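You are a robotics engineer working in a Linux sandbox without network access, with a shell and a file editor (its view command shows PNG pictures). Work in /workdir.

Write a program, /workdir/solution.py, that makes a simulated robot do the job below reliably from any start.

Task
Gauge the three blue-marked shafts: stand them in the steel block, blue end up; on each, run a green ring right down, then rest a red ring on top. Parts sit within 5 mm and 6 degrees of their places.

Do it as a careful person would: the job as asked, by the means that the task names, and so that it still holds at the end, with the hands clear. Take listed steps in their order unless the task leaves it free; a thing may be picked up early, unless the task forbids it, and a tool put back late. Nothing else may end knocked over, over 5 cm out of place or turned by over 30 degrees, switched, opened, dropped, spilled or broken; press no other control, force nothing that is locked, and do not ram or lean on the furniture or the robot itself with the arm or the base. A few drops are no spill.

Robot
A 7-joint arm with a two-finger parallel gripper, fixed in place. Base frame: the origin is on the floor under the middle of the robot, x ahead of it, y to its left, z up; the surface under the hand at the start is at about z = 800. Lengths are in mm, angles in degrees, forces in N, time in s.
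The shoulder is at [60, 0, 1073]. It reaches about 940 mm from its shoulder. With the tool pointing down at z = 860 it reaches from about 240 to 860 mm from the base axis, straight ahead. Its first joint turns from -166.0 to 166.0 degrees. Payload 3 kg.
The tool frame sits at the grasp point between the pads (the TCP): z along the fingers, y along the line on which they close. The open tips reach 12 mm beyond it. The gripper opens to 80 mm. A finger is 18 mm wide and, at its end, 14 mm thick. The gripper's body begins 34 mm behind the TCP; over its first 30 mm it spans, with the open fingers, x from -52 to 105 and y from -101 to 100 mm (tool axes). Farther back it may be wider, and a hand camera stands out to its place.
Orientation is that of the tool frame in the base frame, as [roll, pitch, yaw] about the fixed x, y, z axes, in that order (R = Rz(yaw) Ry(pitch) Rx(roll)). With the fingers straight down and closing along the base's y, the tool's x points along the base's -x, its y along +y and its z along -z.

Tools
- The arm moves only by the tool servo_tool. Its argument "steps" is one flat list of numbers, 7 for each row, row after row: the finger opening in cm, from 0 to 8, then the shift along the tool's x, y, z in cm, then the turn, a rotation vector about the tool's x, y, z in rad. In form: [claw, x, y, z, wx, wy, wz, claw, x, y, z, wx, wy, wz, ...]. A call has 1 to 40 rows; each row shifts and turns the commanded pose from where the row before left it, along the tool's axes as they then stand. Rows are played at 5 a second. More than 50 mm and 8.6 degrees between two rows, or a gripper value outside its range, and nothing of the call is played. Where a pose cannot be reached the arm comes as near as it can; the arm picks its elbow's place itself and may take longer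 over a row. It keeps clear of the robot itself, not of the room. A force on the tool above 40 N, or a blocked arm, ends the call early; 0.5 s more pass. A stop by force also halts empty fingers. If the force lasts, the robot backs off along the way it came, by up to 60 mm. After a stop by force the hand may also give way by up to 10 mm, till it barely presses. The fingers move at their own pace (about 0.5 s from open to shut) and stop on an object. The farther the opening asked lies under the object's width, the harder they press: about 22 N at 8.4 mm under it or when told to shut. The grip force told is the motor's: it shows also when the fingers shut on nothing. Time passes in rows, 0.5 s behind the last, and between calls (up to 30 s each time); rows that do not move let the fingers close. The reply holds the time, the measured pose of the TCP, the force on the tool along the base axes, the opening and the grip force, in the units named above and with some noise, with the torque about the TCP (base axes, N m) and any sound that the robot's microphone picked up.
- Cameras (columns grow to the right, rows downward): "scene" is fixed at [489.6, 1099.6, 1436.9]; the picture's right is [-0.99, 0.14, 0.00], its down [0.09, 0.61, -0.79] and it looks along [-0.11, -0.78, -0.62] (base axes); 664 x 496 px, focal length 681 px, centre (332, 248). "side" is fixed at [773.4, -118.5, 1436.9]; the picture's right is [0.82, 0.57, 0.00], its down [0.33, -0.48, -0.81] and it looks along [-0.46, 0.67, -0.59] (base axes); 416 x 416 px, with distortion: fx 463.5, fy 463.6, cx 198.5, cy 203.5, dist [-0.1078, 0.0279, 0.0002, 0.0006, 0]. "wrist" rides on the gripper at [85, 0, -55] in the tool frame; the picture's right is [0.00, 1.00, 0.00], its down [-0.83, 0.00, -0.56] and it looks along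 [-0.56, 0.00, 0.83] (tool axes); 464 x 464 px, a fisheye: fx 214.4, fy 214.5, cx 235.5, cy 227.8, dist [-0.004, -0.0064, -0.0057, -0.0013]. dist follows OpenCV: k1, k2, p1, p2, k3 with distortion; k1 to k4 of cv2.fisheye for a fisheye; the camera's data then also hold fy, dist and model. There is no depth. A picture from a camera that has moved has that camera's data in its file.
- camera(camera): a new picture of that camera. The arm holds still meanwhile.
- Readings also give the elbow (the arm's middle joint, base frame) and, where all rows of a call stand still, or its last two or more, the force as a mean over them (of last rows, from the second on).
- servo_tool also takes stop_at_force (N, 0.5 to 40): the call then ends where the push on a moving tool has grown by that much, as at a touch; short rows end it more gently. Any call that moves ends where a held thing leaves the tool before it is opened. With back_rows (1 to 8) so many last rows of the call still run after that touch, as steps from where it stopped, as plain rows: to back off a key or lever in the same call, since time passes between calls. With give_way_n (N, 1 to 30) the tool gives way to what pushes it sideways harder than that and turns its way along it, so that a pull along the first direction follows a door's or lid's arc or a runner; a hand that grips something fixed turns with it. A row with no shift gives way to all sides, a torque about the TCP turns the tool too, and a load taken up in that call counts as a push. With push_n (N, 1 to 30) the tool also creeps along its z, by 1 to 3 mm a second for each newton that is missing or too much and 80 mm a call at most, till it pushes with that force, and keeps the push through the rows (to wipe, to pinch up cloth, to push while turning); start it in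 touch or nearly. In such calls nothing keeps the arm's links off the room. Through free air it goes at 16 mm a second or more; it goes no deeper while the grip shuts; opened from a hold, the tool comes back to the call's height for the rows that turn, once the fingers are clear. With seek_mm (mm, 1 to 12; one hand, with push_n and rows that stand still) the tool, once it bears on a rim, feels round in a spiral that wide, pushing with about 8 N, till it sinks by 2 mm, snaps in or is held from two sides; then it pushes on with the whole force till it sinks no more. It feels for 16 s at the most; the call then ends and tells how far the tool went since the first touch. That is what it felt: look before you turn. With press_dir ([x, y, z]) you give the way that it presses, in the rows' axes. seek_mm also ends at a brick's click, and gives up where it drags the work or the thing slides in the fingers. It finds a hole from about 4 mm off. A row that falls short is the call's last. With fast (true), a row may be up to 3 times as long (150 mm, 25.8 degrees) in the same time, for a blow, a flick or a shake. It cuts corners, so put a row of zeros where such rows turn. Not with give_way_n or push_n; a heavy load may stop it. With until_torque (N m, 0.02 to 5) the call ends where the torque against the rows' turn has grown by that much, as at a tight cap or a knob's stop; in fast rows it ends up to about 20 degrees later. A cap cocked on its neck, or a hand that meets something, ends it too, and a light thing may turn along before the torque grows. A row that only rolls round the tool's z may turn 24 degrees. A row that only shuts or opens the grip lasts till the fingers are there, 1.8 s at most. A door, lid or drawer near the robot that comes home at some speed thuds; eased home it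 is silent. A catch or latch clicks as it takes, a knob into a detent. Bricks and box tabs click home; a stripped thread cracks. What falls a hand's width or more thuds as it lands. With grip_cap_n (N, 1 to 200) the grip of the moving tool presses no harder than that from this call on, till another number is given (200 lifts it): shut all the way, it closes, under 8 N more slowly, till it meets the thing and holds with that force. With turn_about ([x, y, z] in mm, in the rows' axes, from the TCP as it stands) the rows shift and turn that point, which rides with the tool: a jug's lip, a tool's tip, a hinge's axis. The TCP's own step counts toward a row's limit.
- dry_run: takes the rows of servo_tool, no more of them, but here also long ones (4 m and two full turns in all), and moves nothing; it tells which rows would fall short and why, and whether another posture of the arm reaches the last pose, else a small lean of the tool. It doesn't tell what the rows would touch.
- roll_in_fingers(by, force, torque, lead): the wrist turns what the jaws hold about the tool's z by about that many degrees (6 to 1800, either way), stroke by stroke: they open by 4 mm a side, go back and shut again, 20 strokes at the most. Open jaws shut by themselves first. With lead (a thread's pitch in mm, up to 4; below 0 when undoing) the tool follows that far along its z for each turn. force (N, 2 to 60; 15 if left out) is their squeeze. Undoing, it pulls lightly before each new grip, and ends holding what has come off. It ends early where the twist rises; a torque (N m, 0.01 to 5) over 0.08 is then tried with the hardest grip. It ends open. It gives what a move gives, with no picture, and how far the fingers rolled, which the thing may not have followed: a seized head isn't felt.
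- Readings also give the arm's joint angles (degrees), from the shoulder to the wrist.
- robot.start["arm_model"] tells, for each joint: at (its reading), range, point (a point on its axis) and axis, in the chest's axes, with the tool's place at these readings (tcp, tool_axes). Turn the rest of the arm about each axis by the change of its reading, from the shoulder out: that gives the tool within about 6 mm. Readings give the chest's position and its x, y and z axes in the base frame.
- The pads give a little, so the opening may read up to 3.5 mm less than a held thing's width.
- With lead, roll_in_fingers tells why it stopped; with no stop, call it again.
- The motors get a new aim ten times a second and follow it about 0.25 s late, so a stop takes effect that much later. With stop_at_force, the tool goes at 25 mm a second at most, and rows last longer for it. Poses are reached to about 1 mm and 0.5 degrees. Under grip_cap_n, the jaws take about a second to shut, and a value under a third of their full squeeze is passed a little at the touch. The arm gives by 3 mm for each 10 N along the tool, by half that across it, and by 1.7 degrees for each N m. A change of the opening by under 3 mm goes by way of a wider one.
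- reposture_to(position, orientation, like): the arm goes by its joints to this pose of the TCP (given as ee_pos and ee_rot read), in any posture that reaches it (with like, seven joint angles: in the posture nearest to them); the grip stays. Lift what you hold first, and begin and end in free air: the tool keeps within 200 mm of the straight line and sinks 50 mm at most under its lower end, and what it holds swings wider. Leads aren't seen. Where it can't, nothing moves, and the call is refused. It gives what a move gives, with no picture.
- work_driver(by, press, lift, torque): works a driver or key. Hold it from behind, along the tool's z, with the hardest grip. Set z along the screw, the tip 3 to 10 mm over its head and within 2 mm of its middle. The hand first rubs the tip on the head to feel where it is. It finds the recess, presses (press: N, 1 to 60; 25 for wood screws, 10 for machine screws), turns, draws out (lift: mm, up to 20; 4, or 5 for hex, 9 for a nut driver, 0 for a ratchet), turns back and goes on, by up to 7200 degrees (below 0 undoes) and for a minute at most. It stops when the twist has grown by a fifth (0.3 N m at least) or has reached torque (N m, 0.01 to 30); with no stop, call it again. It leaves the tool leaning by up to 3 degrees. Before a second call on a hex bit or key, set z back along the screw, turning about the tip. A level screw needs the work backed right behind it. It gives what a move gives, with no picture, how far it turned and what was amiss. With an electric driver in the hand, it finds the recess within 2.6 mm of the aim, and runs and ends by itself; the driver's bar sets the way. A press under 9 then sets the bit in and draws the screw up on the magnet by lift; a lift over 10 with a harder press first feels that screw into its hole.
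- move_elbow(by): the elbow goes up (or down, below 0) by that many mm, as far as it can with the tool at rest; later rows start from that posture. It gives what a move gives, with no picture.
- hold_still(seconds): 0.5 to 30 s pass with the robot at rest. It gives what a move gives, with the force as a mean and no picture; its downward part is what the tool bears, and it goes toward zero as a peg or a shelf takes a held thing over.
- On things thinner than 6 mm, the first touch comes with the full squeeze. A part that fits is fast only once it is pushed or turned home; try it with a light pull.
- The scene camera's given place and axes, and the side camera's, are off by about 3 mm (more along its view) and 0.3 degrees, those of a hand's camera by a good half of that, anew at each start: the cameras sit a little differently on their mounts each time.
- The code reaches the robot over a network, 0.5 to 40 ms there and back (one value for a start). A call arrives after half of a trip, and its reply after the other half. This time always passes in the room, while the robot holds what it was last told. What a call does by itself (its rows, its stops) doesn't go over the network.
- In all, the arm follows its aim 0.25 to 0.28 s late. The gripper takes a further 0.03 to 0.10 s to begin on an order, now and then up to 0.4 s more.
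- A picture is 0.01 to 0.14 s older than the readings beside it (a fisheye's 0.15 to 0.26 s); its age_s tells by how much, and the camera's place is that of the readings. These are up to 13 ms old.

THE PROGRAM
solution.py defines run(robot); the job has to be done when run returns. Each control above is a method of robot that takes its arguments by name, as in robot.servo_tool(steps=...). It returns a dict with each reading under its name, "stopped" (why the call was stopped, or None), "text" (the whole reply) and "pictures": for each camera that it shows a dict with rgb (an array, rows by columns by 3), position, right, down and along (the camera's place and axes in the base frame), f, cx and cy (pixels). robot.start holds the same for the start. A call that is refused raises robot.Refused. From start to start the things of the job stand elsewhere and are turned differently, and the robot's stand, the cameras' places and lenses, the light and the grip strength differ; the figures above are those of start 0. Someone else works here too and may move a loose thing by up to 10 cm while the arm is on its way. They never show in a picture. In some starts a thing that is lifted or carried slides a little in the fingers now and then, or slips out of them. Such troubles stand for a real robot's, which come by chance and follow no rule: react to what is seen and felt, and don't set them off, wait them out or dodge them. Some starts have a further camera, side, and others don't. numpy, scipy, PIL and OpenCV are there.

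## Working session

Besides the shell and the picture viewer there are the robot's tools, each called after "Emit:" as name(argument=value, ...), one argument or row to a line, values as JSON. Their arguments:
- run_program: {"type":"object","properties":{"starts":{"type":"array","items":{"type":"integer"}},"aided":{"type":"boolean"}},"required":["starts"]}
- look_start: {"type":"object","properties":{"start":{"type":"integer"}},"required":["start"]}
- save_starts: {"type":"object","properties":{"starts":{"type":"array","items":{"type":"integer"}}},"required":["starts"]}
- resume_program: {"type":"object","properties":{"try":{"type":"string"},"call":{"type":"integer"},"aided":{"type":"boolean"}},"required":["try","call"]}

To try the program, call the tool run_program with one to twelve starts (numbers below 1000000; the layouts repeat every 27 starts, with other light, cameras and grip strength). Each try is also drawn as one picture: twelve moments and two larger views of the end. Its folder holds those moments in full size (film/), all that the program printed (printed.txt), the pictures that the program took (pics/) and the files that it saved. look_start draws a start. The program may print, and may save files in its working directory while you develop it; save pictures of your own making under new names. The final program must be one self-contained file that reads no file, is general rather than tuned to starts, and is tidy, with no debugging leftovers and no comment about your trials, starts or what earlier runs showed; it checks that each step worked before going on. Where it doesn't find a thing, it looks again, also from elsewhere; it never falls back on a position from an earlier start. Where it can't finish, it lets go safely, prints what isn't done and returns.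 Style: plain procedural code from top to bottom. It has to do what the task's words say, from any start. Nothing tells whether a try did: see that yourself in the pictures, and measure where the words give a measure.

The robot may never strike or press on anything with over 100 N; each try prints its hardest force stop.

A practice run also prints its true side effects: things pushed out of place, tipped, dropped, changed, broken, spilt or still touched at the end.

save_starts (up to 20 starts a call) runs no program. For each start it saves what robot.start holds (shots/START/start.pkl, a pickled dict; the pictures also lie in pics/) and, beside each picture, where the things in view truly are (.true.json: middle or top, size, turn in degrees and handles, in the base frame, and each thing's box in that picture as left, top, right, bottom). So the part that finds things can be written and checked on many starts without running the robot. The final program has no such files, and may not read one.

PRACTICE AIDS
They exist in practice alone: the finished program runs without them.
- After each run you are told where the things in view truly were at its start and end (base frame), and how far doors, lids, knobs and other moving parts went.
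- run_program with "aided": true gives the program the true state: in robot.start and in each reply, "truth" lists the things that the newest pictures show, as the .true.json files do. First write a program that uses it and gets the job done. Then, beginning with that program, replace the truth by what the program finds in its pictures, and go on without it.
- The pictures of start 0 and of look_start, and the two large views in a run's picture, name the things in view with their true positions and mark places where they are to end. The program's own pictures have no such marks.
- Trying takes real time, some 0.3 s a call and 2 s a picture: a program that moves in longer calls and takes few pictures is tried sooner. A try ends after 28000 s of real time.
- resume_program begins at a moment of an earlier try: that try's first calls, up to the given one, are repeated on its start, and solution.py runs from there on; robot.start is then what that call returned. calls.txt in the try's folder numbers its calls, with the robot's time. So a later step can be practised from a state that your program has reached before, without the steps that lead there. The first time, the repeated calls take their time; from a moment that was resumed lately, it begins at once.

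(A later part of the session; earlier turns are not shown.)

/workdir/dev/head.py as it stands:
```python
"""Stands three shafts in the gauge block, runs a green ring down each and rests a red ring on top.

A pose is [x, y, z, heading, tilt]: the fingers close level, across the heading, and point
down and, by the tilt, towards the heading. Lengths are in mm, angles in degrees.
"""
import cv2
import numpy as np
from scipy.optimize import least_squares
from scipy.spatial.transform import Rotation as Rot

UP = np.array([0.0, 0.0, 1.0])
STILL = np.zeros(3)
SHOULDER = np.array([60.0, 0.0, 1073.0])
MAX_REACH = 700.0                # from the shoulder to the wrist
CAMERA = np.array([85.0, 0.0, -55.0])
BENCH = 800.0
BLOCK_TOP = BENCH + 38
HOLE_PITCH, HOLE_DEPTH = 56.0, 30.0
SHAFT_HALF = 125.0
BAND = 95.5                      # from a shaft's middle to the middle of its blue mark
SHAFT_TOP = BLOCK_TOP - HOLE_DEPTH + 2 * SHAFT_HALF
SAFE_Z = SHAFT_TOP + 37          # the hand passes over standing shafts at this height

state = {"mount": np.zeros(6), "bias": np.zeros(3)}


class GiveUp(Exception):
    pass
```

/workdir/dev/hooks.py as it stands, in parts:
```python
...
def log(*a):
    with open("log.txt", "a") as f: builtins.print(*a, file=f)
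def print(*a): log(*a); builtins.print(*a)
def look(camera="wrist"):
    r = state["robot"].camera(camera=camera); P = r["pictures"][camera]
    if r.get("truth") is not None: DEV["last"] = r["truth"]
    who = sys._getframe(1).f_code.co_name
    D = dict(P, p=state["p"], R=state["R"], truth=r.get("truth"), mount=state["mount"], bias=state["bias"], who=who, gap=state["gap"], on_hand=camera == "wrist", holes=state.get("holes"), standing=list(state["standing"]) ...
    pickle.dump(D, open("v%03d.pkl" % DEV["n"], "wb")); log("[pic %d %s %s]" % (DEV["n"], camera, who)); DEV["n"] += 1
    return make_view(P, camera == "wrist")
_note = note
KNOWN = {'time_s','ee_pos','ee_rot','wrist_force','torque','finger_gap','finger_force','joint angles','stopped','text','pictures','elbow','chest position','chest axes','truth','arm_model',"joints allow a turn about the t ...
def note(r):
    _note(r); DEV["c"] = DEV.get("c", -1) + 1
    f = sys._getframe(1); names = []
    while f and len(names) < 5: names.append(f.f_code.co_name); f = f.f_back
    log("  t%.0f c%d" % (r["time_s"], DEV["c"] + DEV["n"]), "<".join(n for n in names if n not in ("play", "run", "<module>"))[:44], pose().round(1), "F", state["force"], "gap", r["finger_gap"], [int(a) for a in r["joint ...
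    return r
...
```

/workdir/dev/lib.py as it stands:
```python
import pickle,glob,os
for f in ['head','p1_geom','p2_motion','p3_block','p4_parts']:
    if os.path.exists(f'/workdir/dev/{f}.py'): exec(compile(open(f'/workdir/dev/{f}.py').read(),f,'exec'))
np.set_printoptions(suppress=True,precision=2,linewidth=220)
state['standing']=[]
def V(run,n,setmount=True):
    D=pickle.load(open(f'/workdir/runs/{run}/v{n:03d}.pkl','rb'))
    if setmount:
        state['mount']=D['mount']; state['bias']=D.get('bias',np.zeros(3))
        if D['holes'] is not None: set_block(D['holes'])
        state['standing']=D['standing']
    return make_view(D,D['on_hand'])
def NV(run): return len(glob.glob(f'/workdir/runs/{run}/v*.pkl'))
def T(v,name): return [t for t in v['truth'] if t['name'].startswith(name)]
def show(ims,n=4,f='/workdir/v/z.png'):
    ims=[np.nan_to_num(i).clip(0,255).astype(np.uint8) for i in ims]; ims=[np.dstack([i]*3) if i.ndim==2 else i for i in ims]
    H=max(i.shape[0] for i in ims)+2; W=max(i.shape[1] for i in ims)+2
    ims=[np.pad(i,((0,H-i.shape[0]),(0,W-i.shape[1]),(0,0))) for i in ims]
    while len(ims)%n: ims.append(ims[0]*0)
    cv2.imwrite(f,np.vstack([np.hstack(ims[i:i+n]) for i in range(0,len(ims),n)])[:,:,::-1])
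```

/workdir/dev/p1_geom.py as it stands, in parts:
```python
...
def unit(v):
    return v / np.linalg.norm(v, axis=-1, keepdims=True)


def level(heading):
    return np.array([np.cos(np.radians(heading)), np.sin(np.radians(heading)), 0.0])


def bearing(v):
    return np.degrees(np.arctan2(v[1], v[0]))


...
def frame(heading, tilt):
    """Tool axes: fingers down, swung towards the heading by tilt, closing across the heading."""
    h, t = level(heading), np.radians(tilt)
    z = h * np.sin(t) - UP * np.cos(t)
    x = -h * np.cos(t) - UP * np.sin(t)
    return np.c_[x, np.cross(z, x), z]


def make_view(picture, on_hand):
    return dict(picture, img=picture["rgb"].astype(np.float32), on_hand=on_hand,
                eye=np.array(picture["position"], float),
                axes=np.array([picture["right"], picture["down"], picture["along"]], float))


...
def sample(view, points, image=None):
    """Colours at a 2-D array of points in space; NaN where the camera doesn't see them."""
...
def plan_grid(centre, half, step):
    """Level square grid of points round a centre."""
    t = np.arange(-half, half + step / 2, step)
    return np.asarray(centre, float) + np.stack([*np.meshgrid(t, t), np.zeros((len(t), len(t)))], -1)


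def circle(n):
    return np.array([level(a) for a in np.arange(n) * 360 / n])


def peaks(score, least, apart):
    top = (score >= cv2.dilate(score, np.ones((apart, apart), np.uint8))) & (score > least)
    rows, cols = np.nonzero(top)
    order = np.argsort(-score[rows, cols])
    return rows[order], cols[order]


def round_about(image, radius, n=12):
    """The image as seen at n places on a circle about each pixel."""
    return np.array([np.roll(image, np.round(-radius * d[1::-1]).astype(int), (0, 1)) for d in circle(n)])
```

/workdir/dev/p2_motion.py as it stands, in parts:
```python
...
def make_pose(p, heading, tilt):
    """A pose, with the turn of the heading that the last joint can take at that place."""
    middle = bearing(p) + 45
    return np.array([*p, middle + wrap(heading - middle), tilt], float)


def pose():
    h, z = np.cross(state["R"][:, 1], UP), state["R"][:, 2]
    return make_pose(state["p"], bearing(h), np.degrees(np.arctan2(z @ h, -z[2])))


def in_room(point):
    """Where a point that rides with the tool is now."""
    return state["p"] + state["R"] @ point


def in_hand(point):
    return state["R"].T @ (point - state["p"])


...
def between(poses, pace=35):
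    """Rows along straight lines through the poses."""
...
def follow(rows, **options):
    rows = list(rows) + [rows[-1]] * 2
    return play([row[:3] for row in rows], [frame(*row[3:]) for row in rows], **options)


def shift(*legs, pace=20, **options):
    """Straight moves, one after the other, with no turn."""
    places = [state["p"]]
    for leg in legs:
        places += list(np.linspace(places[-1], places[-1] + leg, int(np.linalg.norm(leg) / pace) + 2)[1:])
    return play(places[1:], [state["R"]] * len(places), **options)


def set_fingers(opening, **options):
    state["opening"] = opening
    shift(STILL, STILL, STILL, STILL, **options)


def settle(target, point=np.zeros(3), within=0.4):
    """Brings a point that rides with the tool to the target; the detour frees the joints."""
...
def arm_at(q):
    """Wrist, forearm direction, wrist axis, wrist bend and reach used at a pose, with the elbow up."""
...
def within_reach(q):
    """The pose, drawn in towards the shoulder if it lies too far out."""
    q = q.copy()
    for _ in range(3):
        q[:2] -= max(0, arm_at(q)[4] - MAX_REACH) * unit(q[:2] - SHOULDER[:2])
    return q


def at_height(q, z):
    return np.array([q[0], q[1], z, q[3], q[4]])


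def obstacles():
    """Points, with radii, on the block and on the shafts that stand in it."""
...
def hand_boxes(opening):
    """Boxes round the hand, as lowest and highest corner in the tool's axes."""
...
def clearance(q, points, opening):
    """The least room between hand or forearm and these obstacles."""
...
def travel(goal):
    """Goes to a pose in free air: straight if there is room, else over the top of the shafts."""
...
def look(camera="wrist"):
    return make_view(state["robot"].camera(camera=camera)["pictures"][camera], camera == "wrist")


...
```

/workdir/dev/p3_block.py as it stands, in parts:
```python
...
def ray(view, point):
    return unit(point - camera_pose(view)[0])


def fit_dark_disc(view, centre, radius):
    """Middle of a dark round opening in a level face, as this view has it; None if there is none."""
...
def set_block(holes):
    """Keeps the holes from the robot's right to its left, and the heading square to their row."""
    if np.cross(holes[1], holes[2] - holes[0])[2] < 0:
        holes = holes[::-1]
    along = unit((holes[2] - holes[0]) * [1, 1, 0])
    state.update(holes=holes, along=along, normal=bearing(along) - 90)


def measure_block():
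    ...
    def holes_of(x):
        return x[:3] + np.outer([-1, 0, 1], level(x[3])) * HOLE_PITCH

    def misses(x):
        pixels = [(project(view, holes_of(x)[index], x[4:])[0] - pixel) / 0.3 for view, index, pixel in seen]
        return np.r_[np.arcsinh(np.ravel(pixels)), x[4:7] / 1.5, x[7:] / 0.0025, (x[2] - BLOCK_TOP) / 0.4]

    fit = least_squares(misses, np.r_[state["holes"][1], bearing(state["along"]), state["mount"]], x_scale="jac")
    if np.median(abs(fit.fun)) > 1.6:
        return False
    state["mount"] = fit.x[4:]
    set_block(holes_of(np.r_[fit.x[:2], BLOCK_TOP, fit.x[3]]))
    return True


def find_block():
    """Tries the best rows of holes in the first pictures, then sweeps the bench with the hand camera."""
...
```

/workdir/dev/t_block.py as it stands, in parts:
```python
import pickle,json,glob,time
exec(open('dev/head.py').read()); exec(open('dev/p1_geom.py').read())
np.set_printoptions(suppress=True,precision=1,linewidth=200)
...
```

View /workdir/v/z.png

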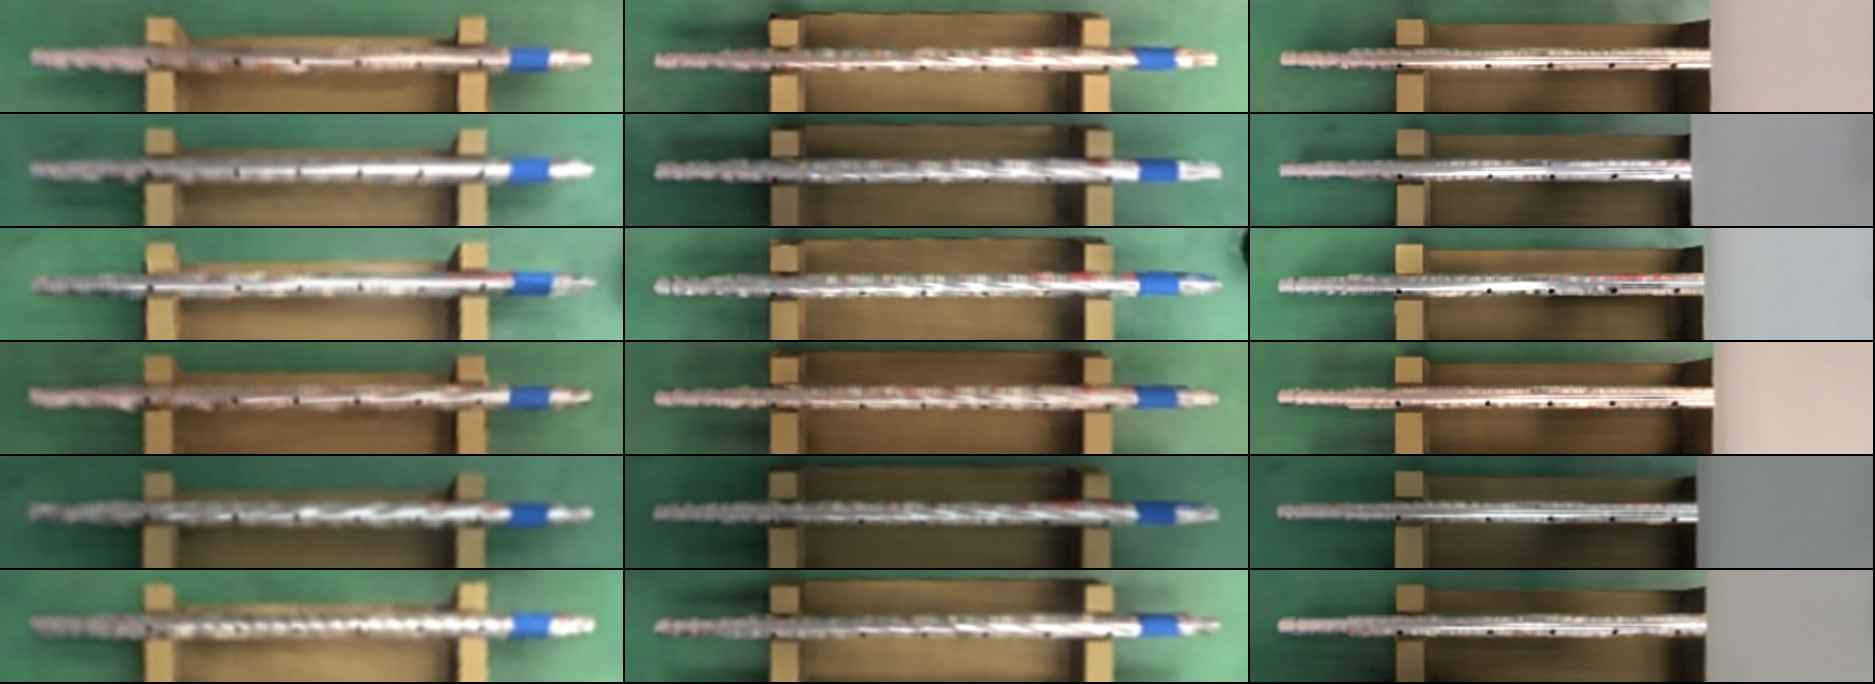

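```bash
cd /workdir && cat > dev/p4_parts.py <<'EOF'

# ---------------------------------------------------------------- finding shafts and rings

def greenness(colours):
    return (colours[..., 1] - colours[..., 0]) / (colours[..., 1] + colours[..., 0] + 20)


def blueness(colours):
    return (colours[..., 2] - colours[..., :2].max(-1)) / (colours[..., 2] + 20)


def crossing(sights):
    """The point nearest to some (view, point on its ray), and the farthest that a ray passes by."""
    across = [np.eye(3) - np.outer(ray(view, point), ray(view, point)) for view, point in sights]
    point = np.linalg.solve(sum(across), sum(a @ p for a, (_, p) in zip(across, sights)))
    return point, max(np.linalg.norm(a @ (point - p)) for a, (_, p) in zip(across, sights))


def nearest_to_ray(spots, view, point):
    return min(spots, key=lambda spot: np.linalg.norm(np.cross(spot - point, ray(view, spot))), default=None)


def find_marks(view, centre, half):
    """Middles of the patches that look like a shaft's blue mark, at the height of the centre."""
    step = 0.5 if half < 150 else 1.0
    grid = plan_grid(centre, half, step)
    blue = np.nan_to_num(blueness(sample(view, grid))) > 0.2
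    blue = cv2.morphologyEx(blue.astype(np.uint8), cv2.MORPH_OPEN, np.ones((int(4 / step) + 1,) * 2, np.uint8))
    _, _, stats, middles = cv2.connectedComponentsWithStats(blue)
    return [grid[0, 0] + np.array([*middle, 0]) * step for stat, middle in zip(stats[1:], middles[1:])
            if 70 < stat[4] * step ** 2 < 600 and max(stat[2:4]) * step < 45]


def ridge(view, mark, ways, stations=np.arange(20, 216, 5)):
    """How much a steel rod shows behind the mark, for each way that its blue end may point."""
    axis = mark - ways[:, None] * stations[:, None]
    across = unit(np.cross(ways[:, None], ray(view, axis)))
    steel = view["img"].min(-1)
    lanes = [sample(view, axis + t * across, steel) for t in (-8, -3.5, -1.2, 1.2, 3.5, 8)]
    body = np.mean(lanes[1:5], 0)
    return np.nan_to_num(((body - np.maximum(lanes[0], lanes[5])) / (body + 20)).clip(-0.1, 0.4)).mean(1)


def find_shafts(view, centre, half):
    """Lying shafts, as (mark, way that the blue end points)."""
    found, ways = [], circle(720)
    for mark in find_marks(view, centre, half):
        score = ridge(view, mark, ways)
        if score.max() > 0.1:
            found.append((mark, ways[score.argmax()], score.max()))
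    return found


def rod_offsets(view, start, way, stations):
    """Points on a rod's middle line as this view has it, near stations along a guessed line."""
    t = np.arange(-11, 11.01, 0.1)
    points = []
    for s in stations:
        axis = start + way * (s + np.arange(-10, 10.1, 0.5))[:, None]
        across = unit(np.cross(way, ray(view, axis[20])))
        colours = sample(view, axis[:, None] + t[:, None] * across).mean(0)
        if np.isnan(colours).any():
            continue
        logs = np.log(colours.clip(0) + 25)
        change = np.linalg.norm(np.gradient(cv2.GaussianBlur(logs, (1, 0), 0, sigmaY=3), axis=0) * 1, axis=1)
        chroma = logs - logs.mean(1, keepdims=True)
        change = change*0.5+ np.linalg.norm(np.gradient(cv2.GaussianBlur(chroma, (1, 0), 0, sigmaY=3), axis=0), axis=1)*2
        pairs = np.array([np.sqrt(np.roll(change, r) * np.roll(change, -r)) for r in range(36, 54, 2)]).max(0)[60:-60]
        points.append((axis[20] + t[60 + pairs.argmax()] * across, across))
    return points


def find_rings(view, centre, half):
    """Rings that lie flat with their faces at about the centre's height, as (colour, middle of the face)."""
    grid = plan_grid(centre, half, 1.0)
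    core = cv2.GaussianBlur(sample(view, grid).mean(-1), (0, 0), 1.8)
    face = round_about(core, 9).mean(0)
    found = []
    for spot in grid[peaks(np.nan_to_num((face - core) / (face + 10)), 0.2, 13)][:500]:
        colours = sample(view, spot + circle(24)[:, None] * np.array([0, 2.5, 7.5, 10, 14.5, 24])[:, None])
        if np.isnan(colours[:, :5]).any():
            continue
        grey, green = colours.mean(-1), greenness(colours)
        face_tint, outside = np.median(green[:, 2:4]), np.median(np.nan_to_num(green[:, 5]))
        low, rim, high = np.percentile(green[:, 4], [25, 50, 75])
        if (grey[:, :2].mean() > 0.66 * np.percentile(grey[:, 2:4].max(1), 20) or face_tint > 0.12
                or np.percentile(abs(green[:, 2:4] - face_tint), 85) > 0.15 or np.median(blueness(colours[:, 4])) > 0.1):
            continue
        if rim > max(face_tint + 0.07, 0.04) and low > face_tint + 0.02:
            found.append(("green", spot))
        elif rim < min(max(face_tint, outside) - 0.09, face_tint, -0.08) and high < -0.02:
            found.append(("red", spot))
    return found

EOF
cat > dev/t_sh2.py <<'EOF'
exec(open('/workdir/dev/lib.py').read())
for run in ['014_start1','014_start5','014_start11','014_start17','014_start19','014_start26']:
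    vs=[V(run,n) for n in range(NV(run))]; k=6
    sh=T(vs[k],'blue-marked'); t=max(sh,key=lambda t:np.array(t['centre'])@level(state['normal'])); c=np.array(t['centre']); d=level(t['yaw']+180)
    print(run,c,t['yaw']+180)
    for n in (k,k+1):
        F=find_shafts(vs[n],[*state['holes'][1][:2],821],450)
        print('  ',len(find_marks(vs[n],[*state['holes'][1][:2],821],450)),[((m-BAND*w)[:2].round(1).tolist(),round(bearing(w),1),round(float(s),2)) for m,w,s in F])
    S=[(vs[n],nearest_to_ray(find_marks(vs[n],c+BAND*d,60),vs[n],c+BAND*d)) for n in (k+2,k+3,k)]
    m,e=crossing(S[:2]); print('   mark',m,'miss %.2f'%e,'along %.1f side %.1f'%((m-c)@d,(m-c)@np.cross(UP,d)),crossing(S))
    for n in (k+2,k+3,k+4):
        st=np.arange(-205,1,20.5)
        print('   ',np.array([(p-m)@a for p,a in rod_offsets(vs[n],m,d,st)]))
EOF
python3 dev/t_sh2.py 2>&1 | grep -v -i warn | sed 's/np.float64//g'
```

```text
014_start1 [454. 550. 821.] 135.0
   4 [([392.5, 499.0], (135.5), 0.38), ([421.5, 525.3], (135.0), 0.37), ([452.5, 552.3], (135.5), 0.36)]
   3 [([392.8, 501.5], (134.5), 0.39), ([423.6, 529.6], (135.5), 0.39), ([453.1, 556.5], (135.5), 0.39)]
   mark [383.73 620.1  821.7 ] miss 0.23 along 99.3 side 0.1 (array([383.96, 619.69, 821.74]), (0.7836833117529849))
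    [-0.1  0.1 -0.3 -0.1 -0.   0.2 -0.7  0.1 -0.   0.2  0. ]
    [-0.4 -0.1 -0.2 -0.2 -0.2 -0.1 -1.7 -0.2 -0.3 -0.3  0.2]
    [-0.6  0.1  0.4 -0.3 -0.  -0.1  0.3 -0.1 -0.3 -0.1 -3.7]
014_start5 [537. 384. 821.] 135.0
   3 [([474.0, 333.6], (135.0), 0.36), ([503.6, 360.1], (134.5), 0.35), ([534.2, 387.2], (135.0), 0.32)]
   4 [([473.3, 328.5], (135.0), 0.35), ([503.0, 355.6], (135.0), 0.37), ([534.0, 382.2], (135.5), 0.31)]
   mark [466.64 454.91 821.51] miss 0.15 along 99.9 side -0.4 (array([466.66, 454.78, 821.29]), (0.4453756290880462))
    [ 0.9  0.9  1.1  1.   1.1  1.   0.8  0.8 -0.7  2.   0.1]
    [ 0.9  0.9 -0.2  0.7  0.5  0.4  0.2  0.2 -0.   1.1  0.2]
    [ 1.1 -0.1 -0.   1.3  0.3  0.6  1.1  0.8  0.5  0.4 -3.7]
014_start11 [488. 282. 821.] 138.0
   4 [([429.8, 227.3], (138.0), 0.36), ([458.3, 256.4], (138.5), 0.38), ([486.2, 283.9], (138.0), 0.35)]
   3 [([435.5, 226.4], (138.0), 0.35), ([462.9, 254.6], (137.5), 0.34), ([491.2, 282.6], (137.5), 0.34)]
   mark [414.35 348.88 821.35] miss 0.13 along 99.5 side -0.4 (array([414.76, 348.23, 821.77]), (0.8892832206274885))
    [ 0.1  0.1 -0.2 -0.1 -0.1  0.3 -0.8  0.2  0.  -0.4 -0.1]
    [-0.4  0.  -1.4 -0.1 -0.3 -0.1 -0.2 -0.  -0.2 -1.5  0.2]
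    [-0.   0.5 -0.7  0.1 -0.7 -0.   0.1  0.1  0.2 -1.7 -0.6]
014_start17 [598. -56. 821.] 94.0
   5 [([517.2, -54.9], (94.5), 0.38), ([557.2, -54.3], (94.5), 0.38), ([597.2, -53.7], (94.5), 0.38)]
   2 [([522.3, -55.8], (94.5), 0.4), ([562.9, -54.7], (94.5), 0.39)]
   mark [590.71  42.69 821.29] miss 0.08 along 99.0 side 0.4 (array([590.46,  42.63, 820.5 ]), (1.0245383256156302))
    [-0.4 -0.3 -0.5 -0.4  0.2  0.1  0.4  0.3  0.5  0.1  0. ]
    [-1.1 -0.6 -1.8 -0.6 -0.5 -0.3 -0.1 -0.2 -0.2 -0.4  0.3]
    [-1.1 -0.7 -1.7 -1.7 -1.4 -0.2  0.2  0.3 -0.1  1.6 -2.6]
014_start19 [427. 451. 821.] 142.0
   3 [([371.8, 392.7], (142.0), 0.35), ([398.0, 423.0], (142.0), 0.37), ([425.2, 453.7], (142.5), 0.37)]
   3 [([380.0, 391.8], (142.5), 0.33), ([406.5, 423.1], (143.0), 0.34), ([433.4, 453.8], (143.5), 0.34)]
   mark [348.95 512.65 821.16] miss 0.04 along 99.5 side -0.5 (array([349.2 , 512.3 , 821.26]), (0.630913236667002))
    [ 0.7  0.7  0.7  0.5  0.6  0.5  0.5  0.1  0.2 -0.6 -0.1]
    [ 0.2  0.6 -0.5  0.4  0.2  0.3 -0.1  0.1 -1.7  0.8  0. ]
    [ 0.4  0.7 -0.7  0.3  0.3  0.6  0.1  0.4  0.7  1.4  4.1]
014_start26 [387. 401. 821.] 123.0
   3 [([315.8, 364.2], (123.0), 0.35), ([350.6, 384.1], (123.0), 0.35), ([385.5, 403.8], (123.0), 0.33)]
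   4 [([324.6, 360.0], (121.0), 0.18), ([361.0, 380.8], (122.5), 0.34), ([394.6, 400.5], (122.0), 0.36)]
   mark [333.49 484.72 822.39] miss 0.09 along 99.4 side -0.7 (array([333.36, 484.6 , 821.8 ]), (0.7527753608250481))
    [ 0.9  1.1  1.   1.  -0.5 -0.5 -0.6  0.3  0.3  0.6  0.1]
    [ 0.6  0.7  0.4  0.6  0.5  0.4  0.3  1.6 -0.1  1.   0.1]
    [ 0.8  0.7  0.5  0.8  0.7  0.4  1.2  0.1 -0.1  3.9  4.9]
```

```bash
cd /workdir && python3 - <<'EOF'
s=open('dev/head.py').read()
s=s.replace('BAND = 95.5                      # from a shaft\'s middle to the middle of its blue mark','''MARK = 99.5                      # from a shaft's middle to the middle of its blue mark
ON_REST = BENCH + 21             # height of a shaft's axis on the wooden rest
RING_HALF = 5.0                  # half of a ring's thickness''')
s=s.replace('''SAFE_Z =''','''SHOULDER_Z = SHAFT_TOP - 12      # where a standing shaft gets its full thickness
SHAFT_TILT, RING_TILT = 56.0, 50.0   # tilts at which an upright shaft passes by the hand
SAFE_Z =''').replace('SHOULDER_Z','STEP_Z')
open('dev/head.py','w').write(s)
s=open('dev/p4_parts.py').read()
a=s.index('def find_marks'); b=s.index('def ridge')
s=s[:a]+'''def find_marks(view, grid):
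    """Middles of the patches on a grid of points that look like a shaft's blue mark."""
    right, down = grid[0, 1] - grid[0, 0], grid[1, 0] - grid[0, 0]
    step = np.linalg.norm(right)
    blue = (np.nan_to_num(blueness(sample(view, grid))) > 0.2).astype(np.uint8)
    blue = cv2.morphologyEx(blue, cv2.MORPH_OPEN, np.ones((2 * int(2 / step) + 1,) * 2, np.uint8))
    _, _, stats, middles = cv2.connectedComponentsWithStats(blue)
    return [grid[0, 0] + middle @ [right, down] for stat, middle in zip(stats[1:], middles[1:])
            if 70 < stat[4] * step ** 2 < 600 and max(stat[2:4]) * step < 45]


def mark_near(view, point, half):
    """The blue mark that this view shows nearest to a point, or None."""
    sight, t = ray(view, point), np.arange(-half, half, 0.4)
    right = unit(np.cross(sight, view["axes"][1]))
    grid = point + t[:, None] * right + t[:, None, None] * np.cross(sight, right)
    return nearest_to_ray(find_marks(view, grid), view, point)


'''+s[b:]
a=s.index('def find_shafts'); b=s.index('def find_rings')
s=s[:a]+'''def find_shafts(view, centre, half):
    """Lying shafts, as (mark, way that the blue end points)."""
    found, ways = [], circle(360)
    upright = [foot + (SHAFT_TOP - SHAFT_HALF + MARK - BLOCK_TOP) * UP for foot in state["standing"]]
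    for mark in find_marks(view, plan_grid([*centre[:2], ON_REST], half, 1.0)):
        score = ridge(view, mark, ways)
        if score.max() > 0.12 and all(np.linalg.norm(np.cross(mark - p, ray(view, mark))) > 15 for p in upright):
            found.append((mark, ways[score.argmax()]))
    return found


'''+s[b:]
s+='''
def mat_mask(view):
    """1 where a picture shows the bench's green mat."""
    if "mat" not in view:
        logs = np.log(cv2.GaussianBlur(view["img"], (0, 0), 1) + 8)
        tint = logs[..., [0, 2]] - logs[..., [1]]
        green = (tint[..., 0] < -0.25) & (tint[..., 1] < -0.08)
        usual = np.median(tint[green], 0) if green.sum() > 2000 else np.nan
        view["mat"] = (green & (abs(tint - usual) < [0.2, 0.13]).all(-1)).astype(np.float32)
    return view["mat"]


def seen_free(points):
    """Which points have been seen against the mat, or lie over a thing known to be lower."""
    free = np.zeros(points.shape[:-1], bool)
    for view in state["views"]:
        free |= sample(view, points, mat_mask(view)) > 0.8
    for middle, way, length, width in state["low things"]:
        offset = points - middle
        over = (abs(offset @ way) < length) & (abs(offset @ np.cross(UP, way)) < width)
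        free = np.where(over, offset[..., 2] > 0, free)
    return free

'''
open('dev/p4_parts.py','w').write(s)
s=open('dev/p2_motion.py').read()
s=s.replace('''    return make_view(state["robot"].camera(camera=camera)["pictures"][camera], camera == "wrist")
''','''    view = make_view(state["robot"].camera(camera=camera)["pictures"][camera], camera == "wrist")
    if view["on_hand"]:
        state["views"] = state["views"][-39:] + [view]
    return view
''')
open('dev/p2_motion.py','w').write(s)
s=open('dev/p3_block.py').read()
s=s.replace('''    set_block(holes_of(np.r_[fit.x[:2], BLOCK_TOP, fit.x[3]]))
''','''    set_block(holes_of(np.r_[fit.x[:2], BLOCK_TOP, fit.x[3]]))
    state["low things"].append((state["holes"][1], state["along"], 90, 34))
''')
open('dev/p3_block.py','w').write(s)
s=open('dev/hooks.py').read()
s=s.replace('''    return make_view(P, camera == "wrist")
''','''    for t in r.get("truth") or []:
        c = np.array(t["centre"])
        if np.linalg.norm(c - state["p"]) < 60 and state["gap"] < 34 and ("ring" in t["name"] or "marked" in t["name"]): log("      truly in hand", t["name"], in_hand(c).round(1), c, t["yaw"], t["tilt"], t["foot_top_z"])
    view = make_view(P, camera == "wrist")
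    if view["on_hand"]: state["views"] = state["views"][-39:] + [view]
    return view
''')
open('dev/hooks.py','w').write(s)
EOF
cat > dev/p5_job.py <<'EOF'

# ---------------------------------------------------------------- picking up

def lookouts():
    """Yields views of the bench round the block, from one place after another."""
    middle, ahead = state["holes"][1], level(state["normal"])
    for forward, aside, z, turn in [(-130, 0, 1010, 0), (-110, 200, 980, 0), (-110, -200, 980, 0),
                                    (60, 0, SAFE_Z, 0), (-200, 0, SAFE_Z, 90), (-200, 0, SAFE_Z, -90)]:
        place = middle + forward * ahead + aside * state["along"]
        travel(make_pose([*place[:2], z], state["normal"] + turn, 0))
        yield look()
        if aside < 0:
            yield look("scene")


def lower_onto(grasp):
    """Brings the open hand down to a grasp; False if something is in the way."""
    if not follow(between([pose(), at_height(grasp, grasp[2] + 25)], 6), stop_at_force=8):
        return False
    settle(grasp[:3] + 25 * UP, within=0.6)
    shift((grasp[2] - state["p"][2]) * UP, STILL, pace=3, stop_at_force=6)
    return state["p"][2] < grasp[2] + 2.5


def holding(width):
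    return abs(state["gap"] - width) < 3.5


def measure_shaft(mark, way):
    """Looks at a lying shaft from two places; gives its middle and the way of its blue end, or None."""
    sights = []
    for aside in (70, 0):
        place = mark - 45 * way + aside * unit(np.cross(UP, way)) * np.sign(np.cross(way, mark)[2])
        travel(make_pose([*place[:2], ON_REST + 120], bearing(way), -20))
        view = look()
        found = mark_near(view, mark, 30 if sights else 60)
        if found is None:
            return None
        sights.append((view, found))
        mark = found
    mark, miss = crossing(sights)
    if miss > 1.5 or not BENCH < mark[2] < BENCH + 90:
        return None
    best = np.array([bearing(way), 0.0])
    for span in (20, 3, 0.6):
        angles = best + np.stack(np.meshgrid(*[np.linspace(-span, span, 21)] * 2), -1).reshape(-1, 2)
        ways = np.array([frame(heading, pitch + 90)[:, 2] for heading, pitch in angles])
        score = sum(ridge(view, mark, ways) for view, _ in sights)
        best = angles[score.argmax()]
    log("   shaft", mark, miss, best, score.max())
    if score.max() < 0.24:
        return None
    if abs(mark[2] - ON_REST) < 2 and abs(best[1]) < 1.5:
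        mark, best[1] = mark + ray(view, mark) * (ON_REST - mark[2]) / ray(view, mark)[2], 0
        best[0] += (lambda t: t[ridge(view, mark, np.array([level(best[0] + a) for a in t])).argmax()])(np.linspace(-1, 1, 41))
    way = frame(best[0], best[1] + 90)[:, 2]
    return mark - MARK * way, way


def pick_shaft():
    """Takes up the lying shaft nearest to the block; gives its plain tip and way in the tool's axes."""
    set_fingers(80)
    for view in lookouts():
        shafts = find_shafts(view, state["holes"][1], 480)
        for mark, way in sorted(shafts, key=lambda s: -(s[0] - MARK * s[1]) @ level(state["normal"])):
            found = measure_shaft(mark, way)
            if found is None:
                continue
            middle, way = found
            pitch = np.degrees(np.arcsin(way[2]))
            grasp = make_pose([*middle[:2], max(middle[2] + 1, BENCH + 16)], bearing(way), SHAFT_TILT - 90 + pitch)
            log("   grasp", grasp, clearance(grasp, obstacles(), 26))
            state["opening"] = 26
            travel(at_height(grasp, grasp[2] + 70))
            if lower_onto(grasp):
                set_fingers(0)
                tip, up = in_hand(middle - SHAFT_HALF * way) * [1, 0, 1], unit(state["R"].T @ way * [1, 0, 1])
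                look()
                if holding(10):
                    shift(15 * UP, pace=5)
                    shift(75 * UP, STILL)
                    look()
                    if abs(middle[2] - ON_REST) < 1:
                        state["low things"].append((middle + 3 * UP, way, 84, 22))
                    return (tip, up) if holding(10) else None
                set_fingers(26)
            shift(100 * UP)
            return None
    raise GiveUp("no blue-marked shaft was found")


def measure_ring(colour, spot):
    """Looks at a ring from two places; gives its middle, or None."""
    sights = []
    for aside in (35, -35):
        heading = bearing(spot)
        travel(make_pose([*(spot + 25 * level(heading) + aside * level(heading + 90))[:2], BENCH + 135], heading, 0))
        view = look()
        found = nearest_to_ray([p for c, p in find_rings(view, spot, 45 if sights else 70) if c == colour], view, spot)
        bore = None if found is None else fit_dark_disc(view, found, 5.1)
        if bore is None:
            return None
        sights.append((view, bore))
        spot = bore
    face, miss = crossing(sights)
    log("   ring", face, miss)
    if miss > 1.5 or not BENCH + 7 < face[2] < BENCH + 55:
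        return None
    if abs(face[2] - BENCH - 2 * RING_HALF) < 2.5:
        face = np.mean([p + ray(v, p) * (BENCH + 9.7 - p[2]) / ray(v, p)[2] for v, p in sights], 0) + 0.3 * UP
    return face - RING_HALF * UP


def choose_ring_grasp(middle, top):
    """The grasp of a ring that leaves most room, and with which the shaft's top can be reached."""
    underside = np.array([[x, y, high[2]] for low, high in hand_boxes(RING_OPENING)[[0, 1, 4, 6, 7]]
                          for x in np.linspace(low[0] - 5, high[0] + 5, 4)
                          for y in np.linspace(low[1] - 3, high[1] + 3, 2 + int((high[1] - low[1]) / 15))])
    grasps, costs, points = [], [], obstacles()
    for tilt in (0, 9, 18):
        height = 12 * np.cos(np.radians(tilt)) + 9 * np.sin(np.radians(tilt)) + 1.2 - RING_HALF
        over_shaft = arm_at(make_pose(top + 22 * UP, state["normal"], tilt))[4]
        for turn in range(-105, 196, 15):
            heading = bearing(middle) + turn
            grasp = make_pose(middle + height * UP - height * np.tan(np.radians(tilt)) * level(heading), heading, tilt)
            column = [within_reach(at_height(grasp, z)) for z in (grasp[2], 870, 940, 1010)]
            room = min(clearance(q, points, RING_OPENING) for q in column)
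            reach = max(over_shaft, arm_at(at_height(grasp, grasp[2] + 60))[4])
            grasps.append(grasp)
            costs.append(0.04 * tilt + 0.008 * abs(turn) + 0.04 * max(0, 22 - room) ** 2 + 0.5 * max(0, reach - MAX_REACH + 8))
    places = np.array([grasp[:3] + underside @ frame(*grasp[3:]).T for grasp in grasps])
    places[..., 2] = np.maximum(places[..., 2] - 4, middle[2] - 2)
    doubt = (~seen_free(places)).sum(1)
    k = np.argmin(np.array(costs) + 0.5 * doubt)
    log("   ring grasp", grasps[k], costs[k], doubt[k])
    return grasps[k]


def pick_ring(colour, top):
    """Takes up a loose ring of this colour; gives its middle in the tool's axes and the tool's tilt."""
    set_fingers(80)
    for view in lookouts():
        spots = [p for c, p in find_rings(view, [*state["holes"][1][:2], BENCH + 2 * RING_HALF], 480) if c == colour]
        for spot in sorted(spots, key=lambda p: -np.linalg.norm(p - state["holes"][1])):
            if np.linalg.norm(spot - state["holes"][1]) > 480:
                continue
            middle = measure_ring(colour, spot)
            if middle is None:
                continue
            grasp = choose_ring_grasp(middle, top)
            state["opening"] = RING_OPENING
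            travel(at_height(grasp, grasp[2] + 115))
            if lower_onto(grasp):
                set_fingers(0)
                held = in_hand(middle) * [1, 0, 1], pose()[4]
                look()
                if holding(32):
                    follow(between([pose(), within_reach(at_height(grasp, grasp[2] + 115))], 20))
                    look()
                    return held if holding(32) else None
                set_fingers(RING_OPENING)
            follow(between([pose(), within_reach(at_height(grasp, grasp[2] + 115))]))
            return None
    raise GiveUp("no loose %s ring was found" % colour)


# ---------------------------------------------------------------- putting together

def feel_in(point, target, play_, spread, tries):
    """Lowers a held point at the target until it sinks in; after each touch it tries the likeliest place left."""
    spots = plan_grid(STILL, 3 * spread + play_, 0.1)
    chance = np.exp(-0.5 * (spots ** 2).sum(-1) / spread ** 2)
    for _ in range(tries):
        likely = cv2.GaussianBlur(chance, (0, 0), 7 * play_)
        aim = target + spots[np.unravel_index(likely.argmax(), likely.shape)]
        if in_room(point)[2] < target[2] + 1:
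            shift((target[2] + 2 - in_room(point)[2]) * UP)
        settle(aim + 2 * UP, point, 0.35)
        shift((target[2] - 4.5 - in_room(point)[2]) * UP, pace=1, stop_at_force=4)
        landed = in_room(point) - target
        log("   feel", aim - target, landed)
        if landed[2] < -2.5:
            return True
        chance *= 1 - 0.85 * np.exp(-(((spots - landed)[..., :2] ** 2).sum(-1) / play_ ** 2) ** 2)
    return False


def back_away():
    """Draws the open, tilted hand back from a shaft and up over the row."""
    here = pose()
    back = here + [*(-45 * level(here[3]) + 20 * UP), 0, 0]
    follow(between([here, back], 12) + between([back, at_height(back, SAFE_Z)]))


def stand_shaft(hole):
    held = pick_shaft()
    if held is None:
        return False
    tip, up = held
    heading, tilt = state["normal"] + 60, np.degrees(np.arctan2(-up[0], -up[2]))
    over = make_pose(hole + 40 * UP - frame(heading, tilt) @ tip, heading, tilt)
    here = pose()
    high = within_reach(at_height(here, SAFE_Z) + [0, 0, 0, 0, 25])
    follow(between([here, high, at_height(over, SAFE_Z) - [*(50 * level(heading)), 0, 0], over], 25))
    look()
    shift((hole[2] + 4 - in_room(tip)[2]) * UP, pace=4, stop_at_force=4)
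    settle(hole + 3 * UP, tip)
    look()
    if not holding(10) or not feel_in(tip, hole, 0.5, 0.7, 25):
        raise GiveUp("a shaft does not go into its hole")
    for _ in range(3):
        shift((hole[2] - HOLE_DEPTH - 2 - in_room(tip)[2]) * UP, pace=2, stop_at_force=7)
        log("   depth", in_room(tip) - hole)
        if in_room(tip)[2] < hole[2] - HOLE_DEPTH + 1.5:
            break
    look()
    set_fingers(34)
    state["standing"].append(hole)
    back_away()
    view = look()
    expected = hole + (SHAFT_HALF + MARK - HOLE_DEPTH) * UP
    mark = mark_near(view, expected, 30)
    print("   stood", None if mark is None else mark - expected)
    follow(between([pose(), make_pose(pose()[:3], heading, 15)]))
    return True


def place_ring(colour, hole):
    top = np.array([*hole[:2], SHAFT_TOP])
    held = pick_ring(colour, top)
    if held is None:
        return False
    middle, tilt = held
    heading = state["normal"] + np.clip((state["holes"][1] - hole) @ state["along"] / 3, -20, 20)
    bottom = middle - RING_HALF * frame(0, tilt).T @ UP
    travel(make_pose(top + 22 * UP - frame(heading, tilt) @ bottom, heading, tilt))
    look()
    if not holding(32):
        return False
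    if not feel_in(bottom, top, 1.6, 1.2, 12):
        raise GiveUp("a ring does not go onto its shaft")
    shift((STEP_Z - 12 - in_room(bottom)[2]) * UP, pace=1.5, stop_at_force=4)
    log("   ring at", in_room(bottom) - top)
    if in_room(bottom)[2] > STEP_Z + 2:
        feel_in(bottom, np.array([*hole[:2], in_room(bottom)[2]]), 1.0, 1.0, 8)
        shift((STEP_Z - 12 - in_room(bottom)[2]) * UP, pace=1.5, stop_at_force=4)
        log("   ring at", in_room(bottom) - top)
    if colour == "green":
        if in_room(bottom)[2] > STEP_Z - 3 and feel_in(bottom, np.array([*hole[:2], STEP_Z]), 1.0, 1.0, 8):
            shift((STEP_Z - 12 - in_room(bottom)[2]) * UP, pace=1.5, stop_at_force=4)
        set_fingers(0, grip_cap_n=3)
        centre = in_room(middle)
        swing = [make_pose(centre - frame(heading, t) @ middle, heading, t) for t in np.linspace(tilt, RING_TILT, 20)[1:]]
        follow(swing)
        centre = np.array([*hole[:2], 0])
        rows = [make_pose(centre + z * UP - frame(heading, RING_TILT) @ middle, heading, RING_TILT)
                for z in np.arange(in_room(middle)[2] - 5, BLOCK_TOP + 22, -5)]
        rows = [q for q in rows if arm_at(q)[3] > -30]
        follow(rows, stop_at_force=8)
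        log("   let go at", in_room(middle) - hole)
        look()
        set_fingers(42, grip_cap_n=200)
        here = pose()
        follow(between([here, here + [*(-45 * level(heading) + 45 * UP), 0, 0]], 12))
        look()
        follow(between([pose(), at_height(pose(), SAFE_Z), make_pose([*pose()[:2], SAFE_Z], heading, 15)]))
    else:
        look()
        set_fingers(42)
        follow(between([pose(), at_height(pose(), SAFE_Z) - [*(20 * level(heading)), 0, 0]], 10))
        look()
    return True


def run(robot):
    state.update({"robot": robot, "opening": 80, "mount": np.zeros(6), "bias": np.zeros(3),
                  "standing": [], "views": [], "low things": []})
    note(robot.start)
    try:
        find_block()
        for hole in state["holes"][::-1]:
            any(stand_shaft(hole) for _ in range(3))
        for colour in ("green", "red"):
            for hole in state["holes"]:
                any(place_ring(colour, hole) for _ in range(3))
        travel(make_pose(state["holes"][1] - 160 * level(state["normal"]) + 270 * UP, state["normal"], 10))
        look()
    except (GiveUp, robot.Refused) as reason:
        print("Not done:", reason)
EOF
sed -i 's/^RING_HALF = 5.0 .*/&\nRING_OPENING = 46.0/' dev/head.py
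cat > build.sh <<'EOF'
cd /workdir; cat dev/head.py dev/p1_geom.py dev/p2_motion.py dev/p3_block.py dev/p4_parts.py dev/p5_job.py dev/hooks.py $1 > solution.py; python3 -m pyflakes solution.py 2>/dev/null | grep -v redefin; python3 -c "exec(open('solution.py').read())"
EOF
sh build.sh
```

```text
(no output)
```

Emit:
run_program(
  starts=[2],
  aided=true,
)

```text
start 2: the program ran to its end; ended at 298 s after 216 calls; force stops 0; side effects: sample shaft is still touched; picture: runs/015_start2/film.png
truly, at the start (base frame, mm): blue-marked shaft middle [376.0, 444.0, 821.0], turned -41.0 degrees; blue-marked shaft middle [404.0, 473.0, 821.0], turned -41.0 degrees; blue-marked shaft middle [431.0, 502.0, 821.0], turned -41.0 degrees; green ring gauge middle [325.0, 682.0, 805.0], turned -108.0 degrees; green ring gauge middle [297.0, 593.0, 805.0], turned -133.0 degrees; green ring gauge middle [398.0, 633.0, 805.0], turned -65.0 degrees; red ring gauge middle [611.0, 335.0, 805.0], turned -84.0 degrees; red ring gauge middle [645.0, 384.0, 805.0], turned 115.0 degrees; red ring gauge middle [639.0, 263.0, 805.0], turned -123.0 degrees; long shaft rest middle [404.0, 473.0, 811.0], turned -41.0 degrees; gauge block middle [515.0, 543.0, 819.0], turned -45.0 degrees
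truly, at the end (base frame, mm): blue-marked shaft middle [376.0, 444.0, 821.0], turned -41.0 degrees; blue-marked shaft middle [513.0, 545.0, 963.0], turned 104.0 degrees; blue-marked shaft middle [475.0, 583.0, 933.0], turned -72.0 degrees; green ring gauge middle [325.0, 682.0, 805.0], turned -108.0 degrees; green ring gauge middle [297.0, 593.0, 805.0], turned -133.0 degrees; green ring gauge middle [398.0, 633.0, 805.0], turned -65.0 degrees; red ring gauge middle [611.0, 335.0, 805.0], turned -84.0 degrees; red ring gauge middle [645.0, 384.0, 805.0], turned 115.0 degrees; red ring gauge middle [639.0, 263.0, 805.0], turned -123.0 degrees; gauge block middle [515.0, 543.0, 819.0], turned -45.0 degrees; long shaft rest middle [404.0, 473.0, 811.0], turned -41.0 degrees; reject crate middle [572.0, 729.0, 837.0], turned -45.0 degrees; idle roller middle [765.0, 468.0, 850.0], turned to 0.0 degrees (shut 0.0, open 360.0); power key of the roller stand middle [744.0, 447.0, 821.0], slid to -0.0 (shut 0.0, open 2.0); driven roller middle [784.0, 487.0, 850.0], turned to 0.0 degrees (shut 0.0, open 360.0); notched comb middle [284.0, 741.0, 811.0], turned -45.0 degrees
truly, parts that move: idle roller turns from 0 (shut) to 360 (open) degrees: 0 at the start, 0 to 0 on the way, 0 at the end; power key of the roller stand slides from 0 (shut) to 2 (open) mm: -0 at the start, -0 to -0 on the way, -0 at the end; right bench drawer slides from 0 (shut) to 340 (open) mm: 0 at the start, 0 to 0 on the way, 0 at the end; driven roller turns from 0 (shut) to 360 (open) degrees: 0 at the start, 0 to 0 on the way, 0 at the end; digital scale tare button slides from 0 (shut) to 2 (open) mm: -0 at the start, -0 to -0 on the way, -0 at the end
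   stood [ 0.15 -0.41 -3.18]
Not done: a shaft does not go into its hole
```

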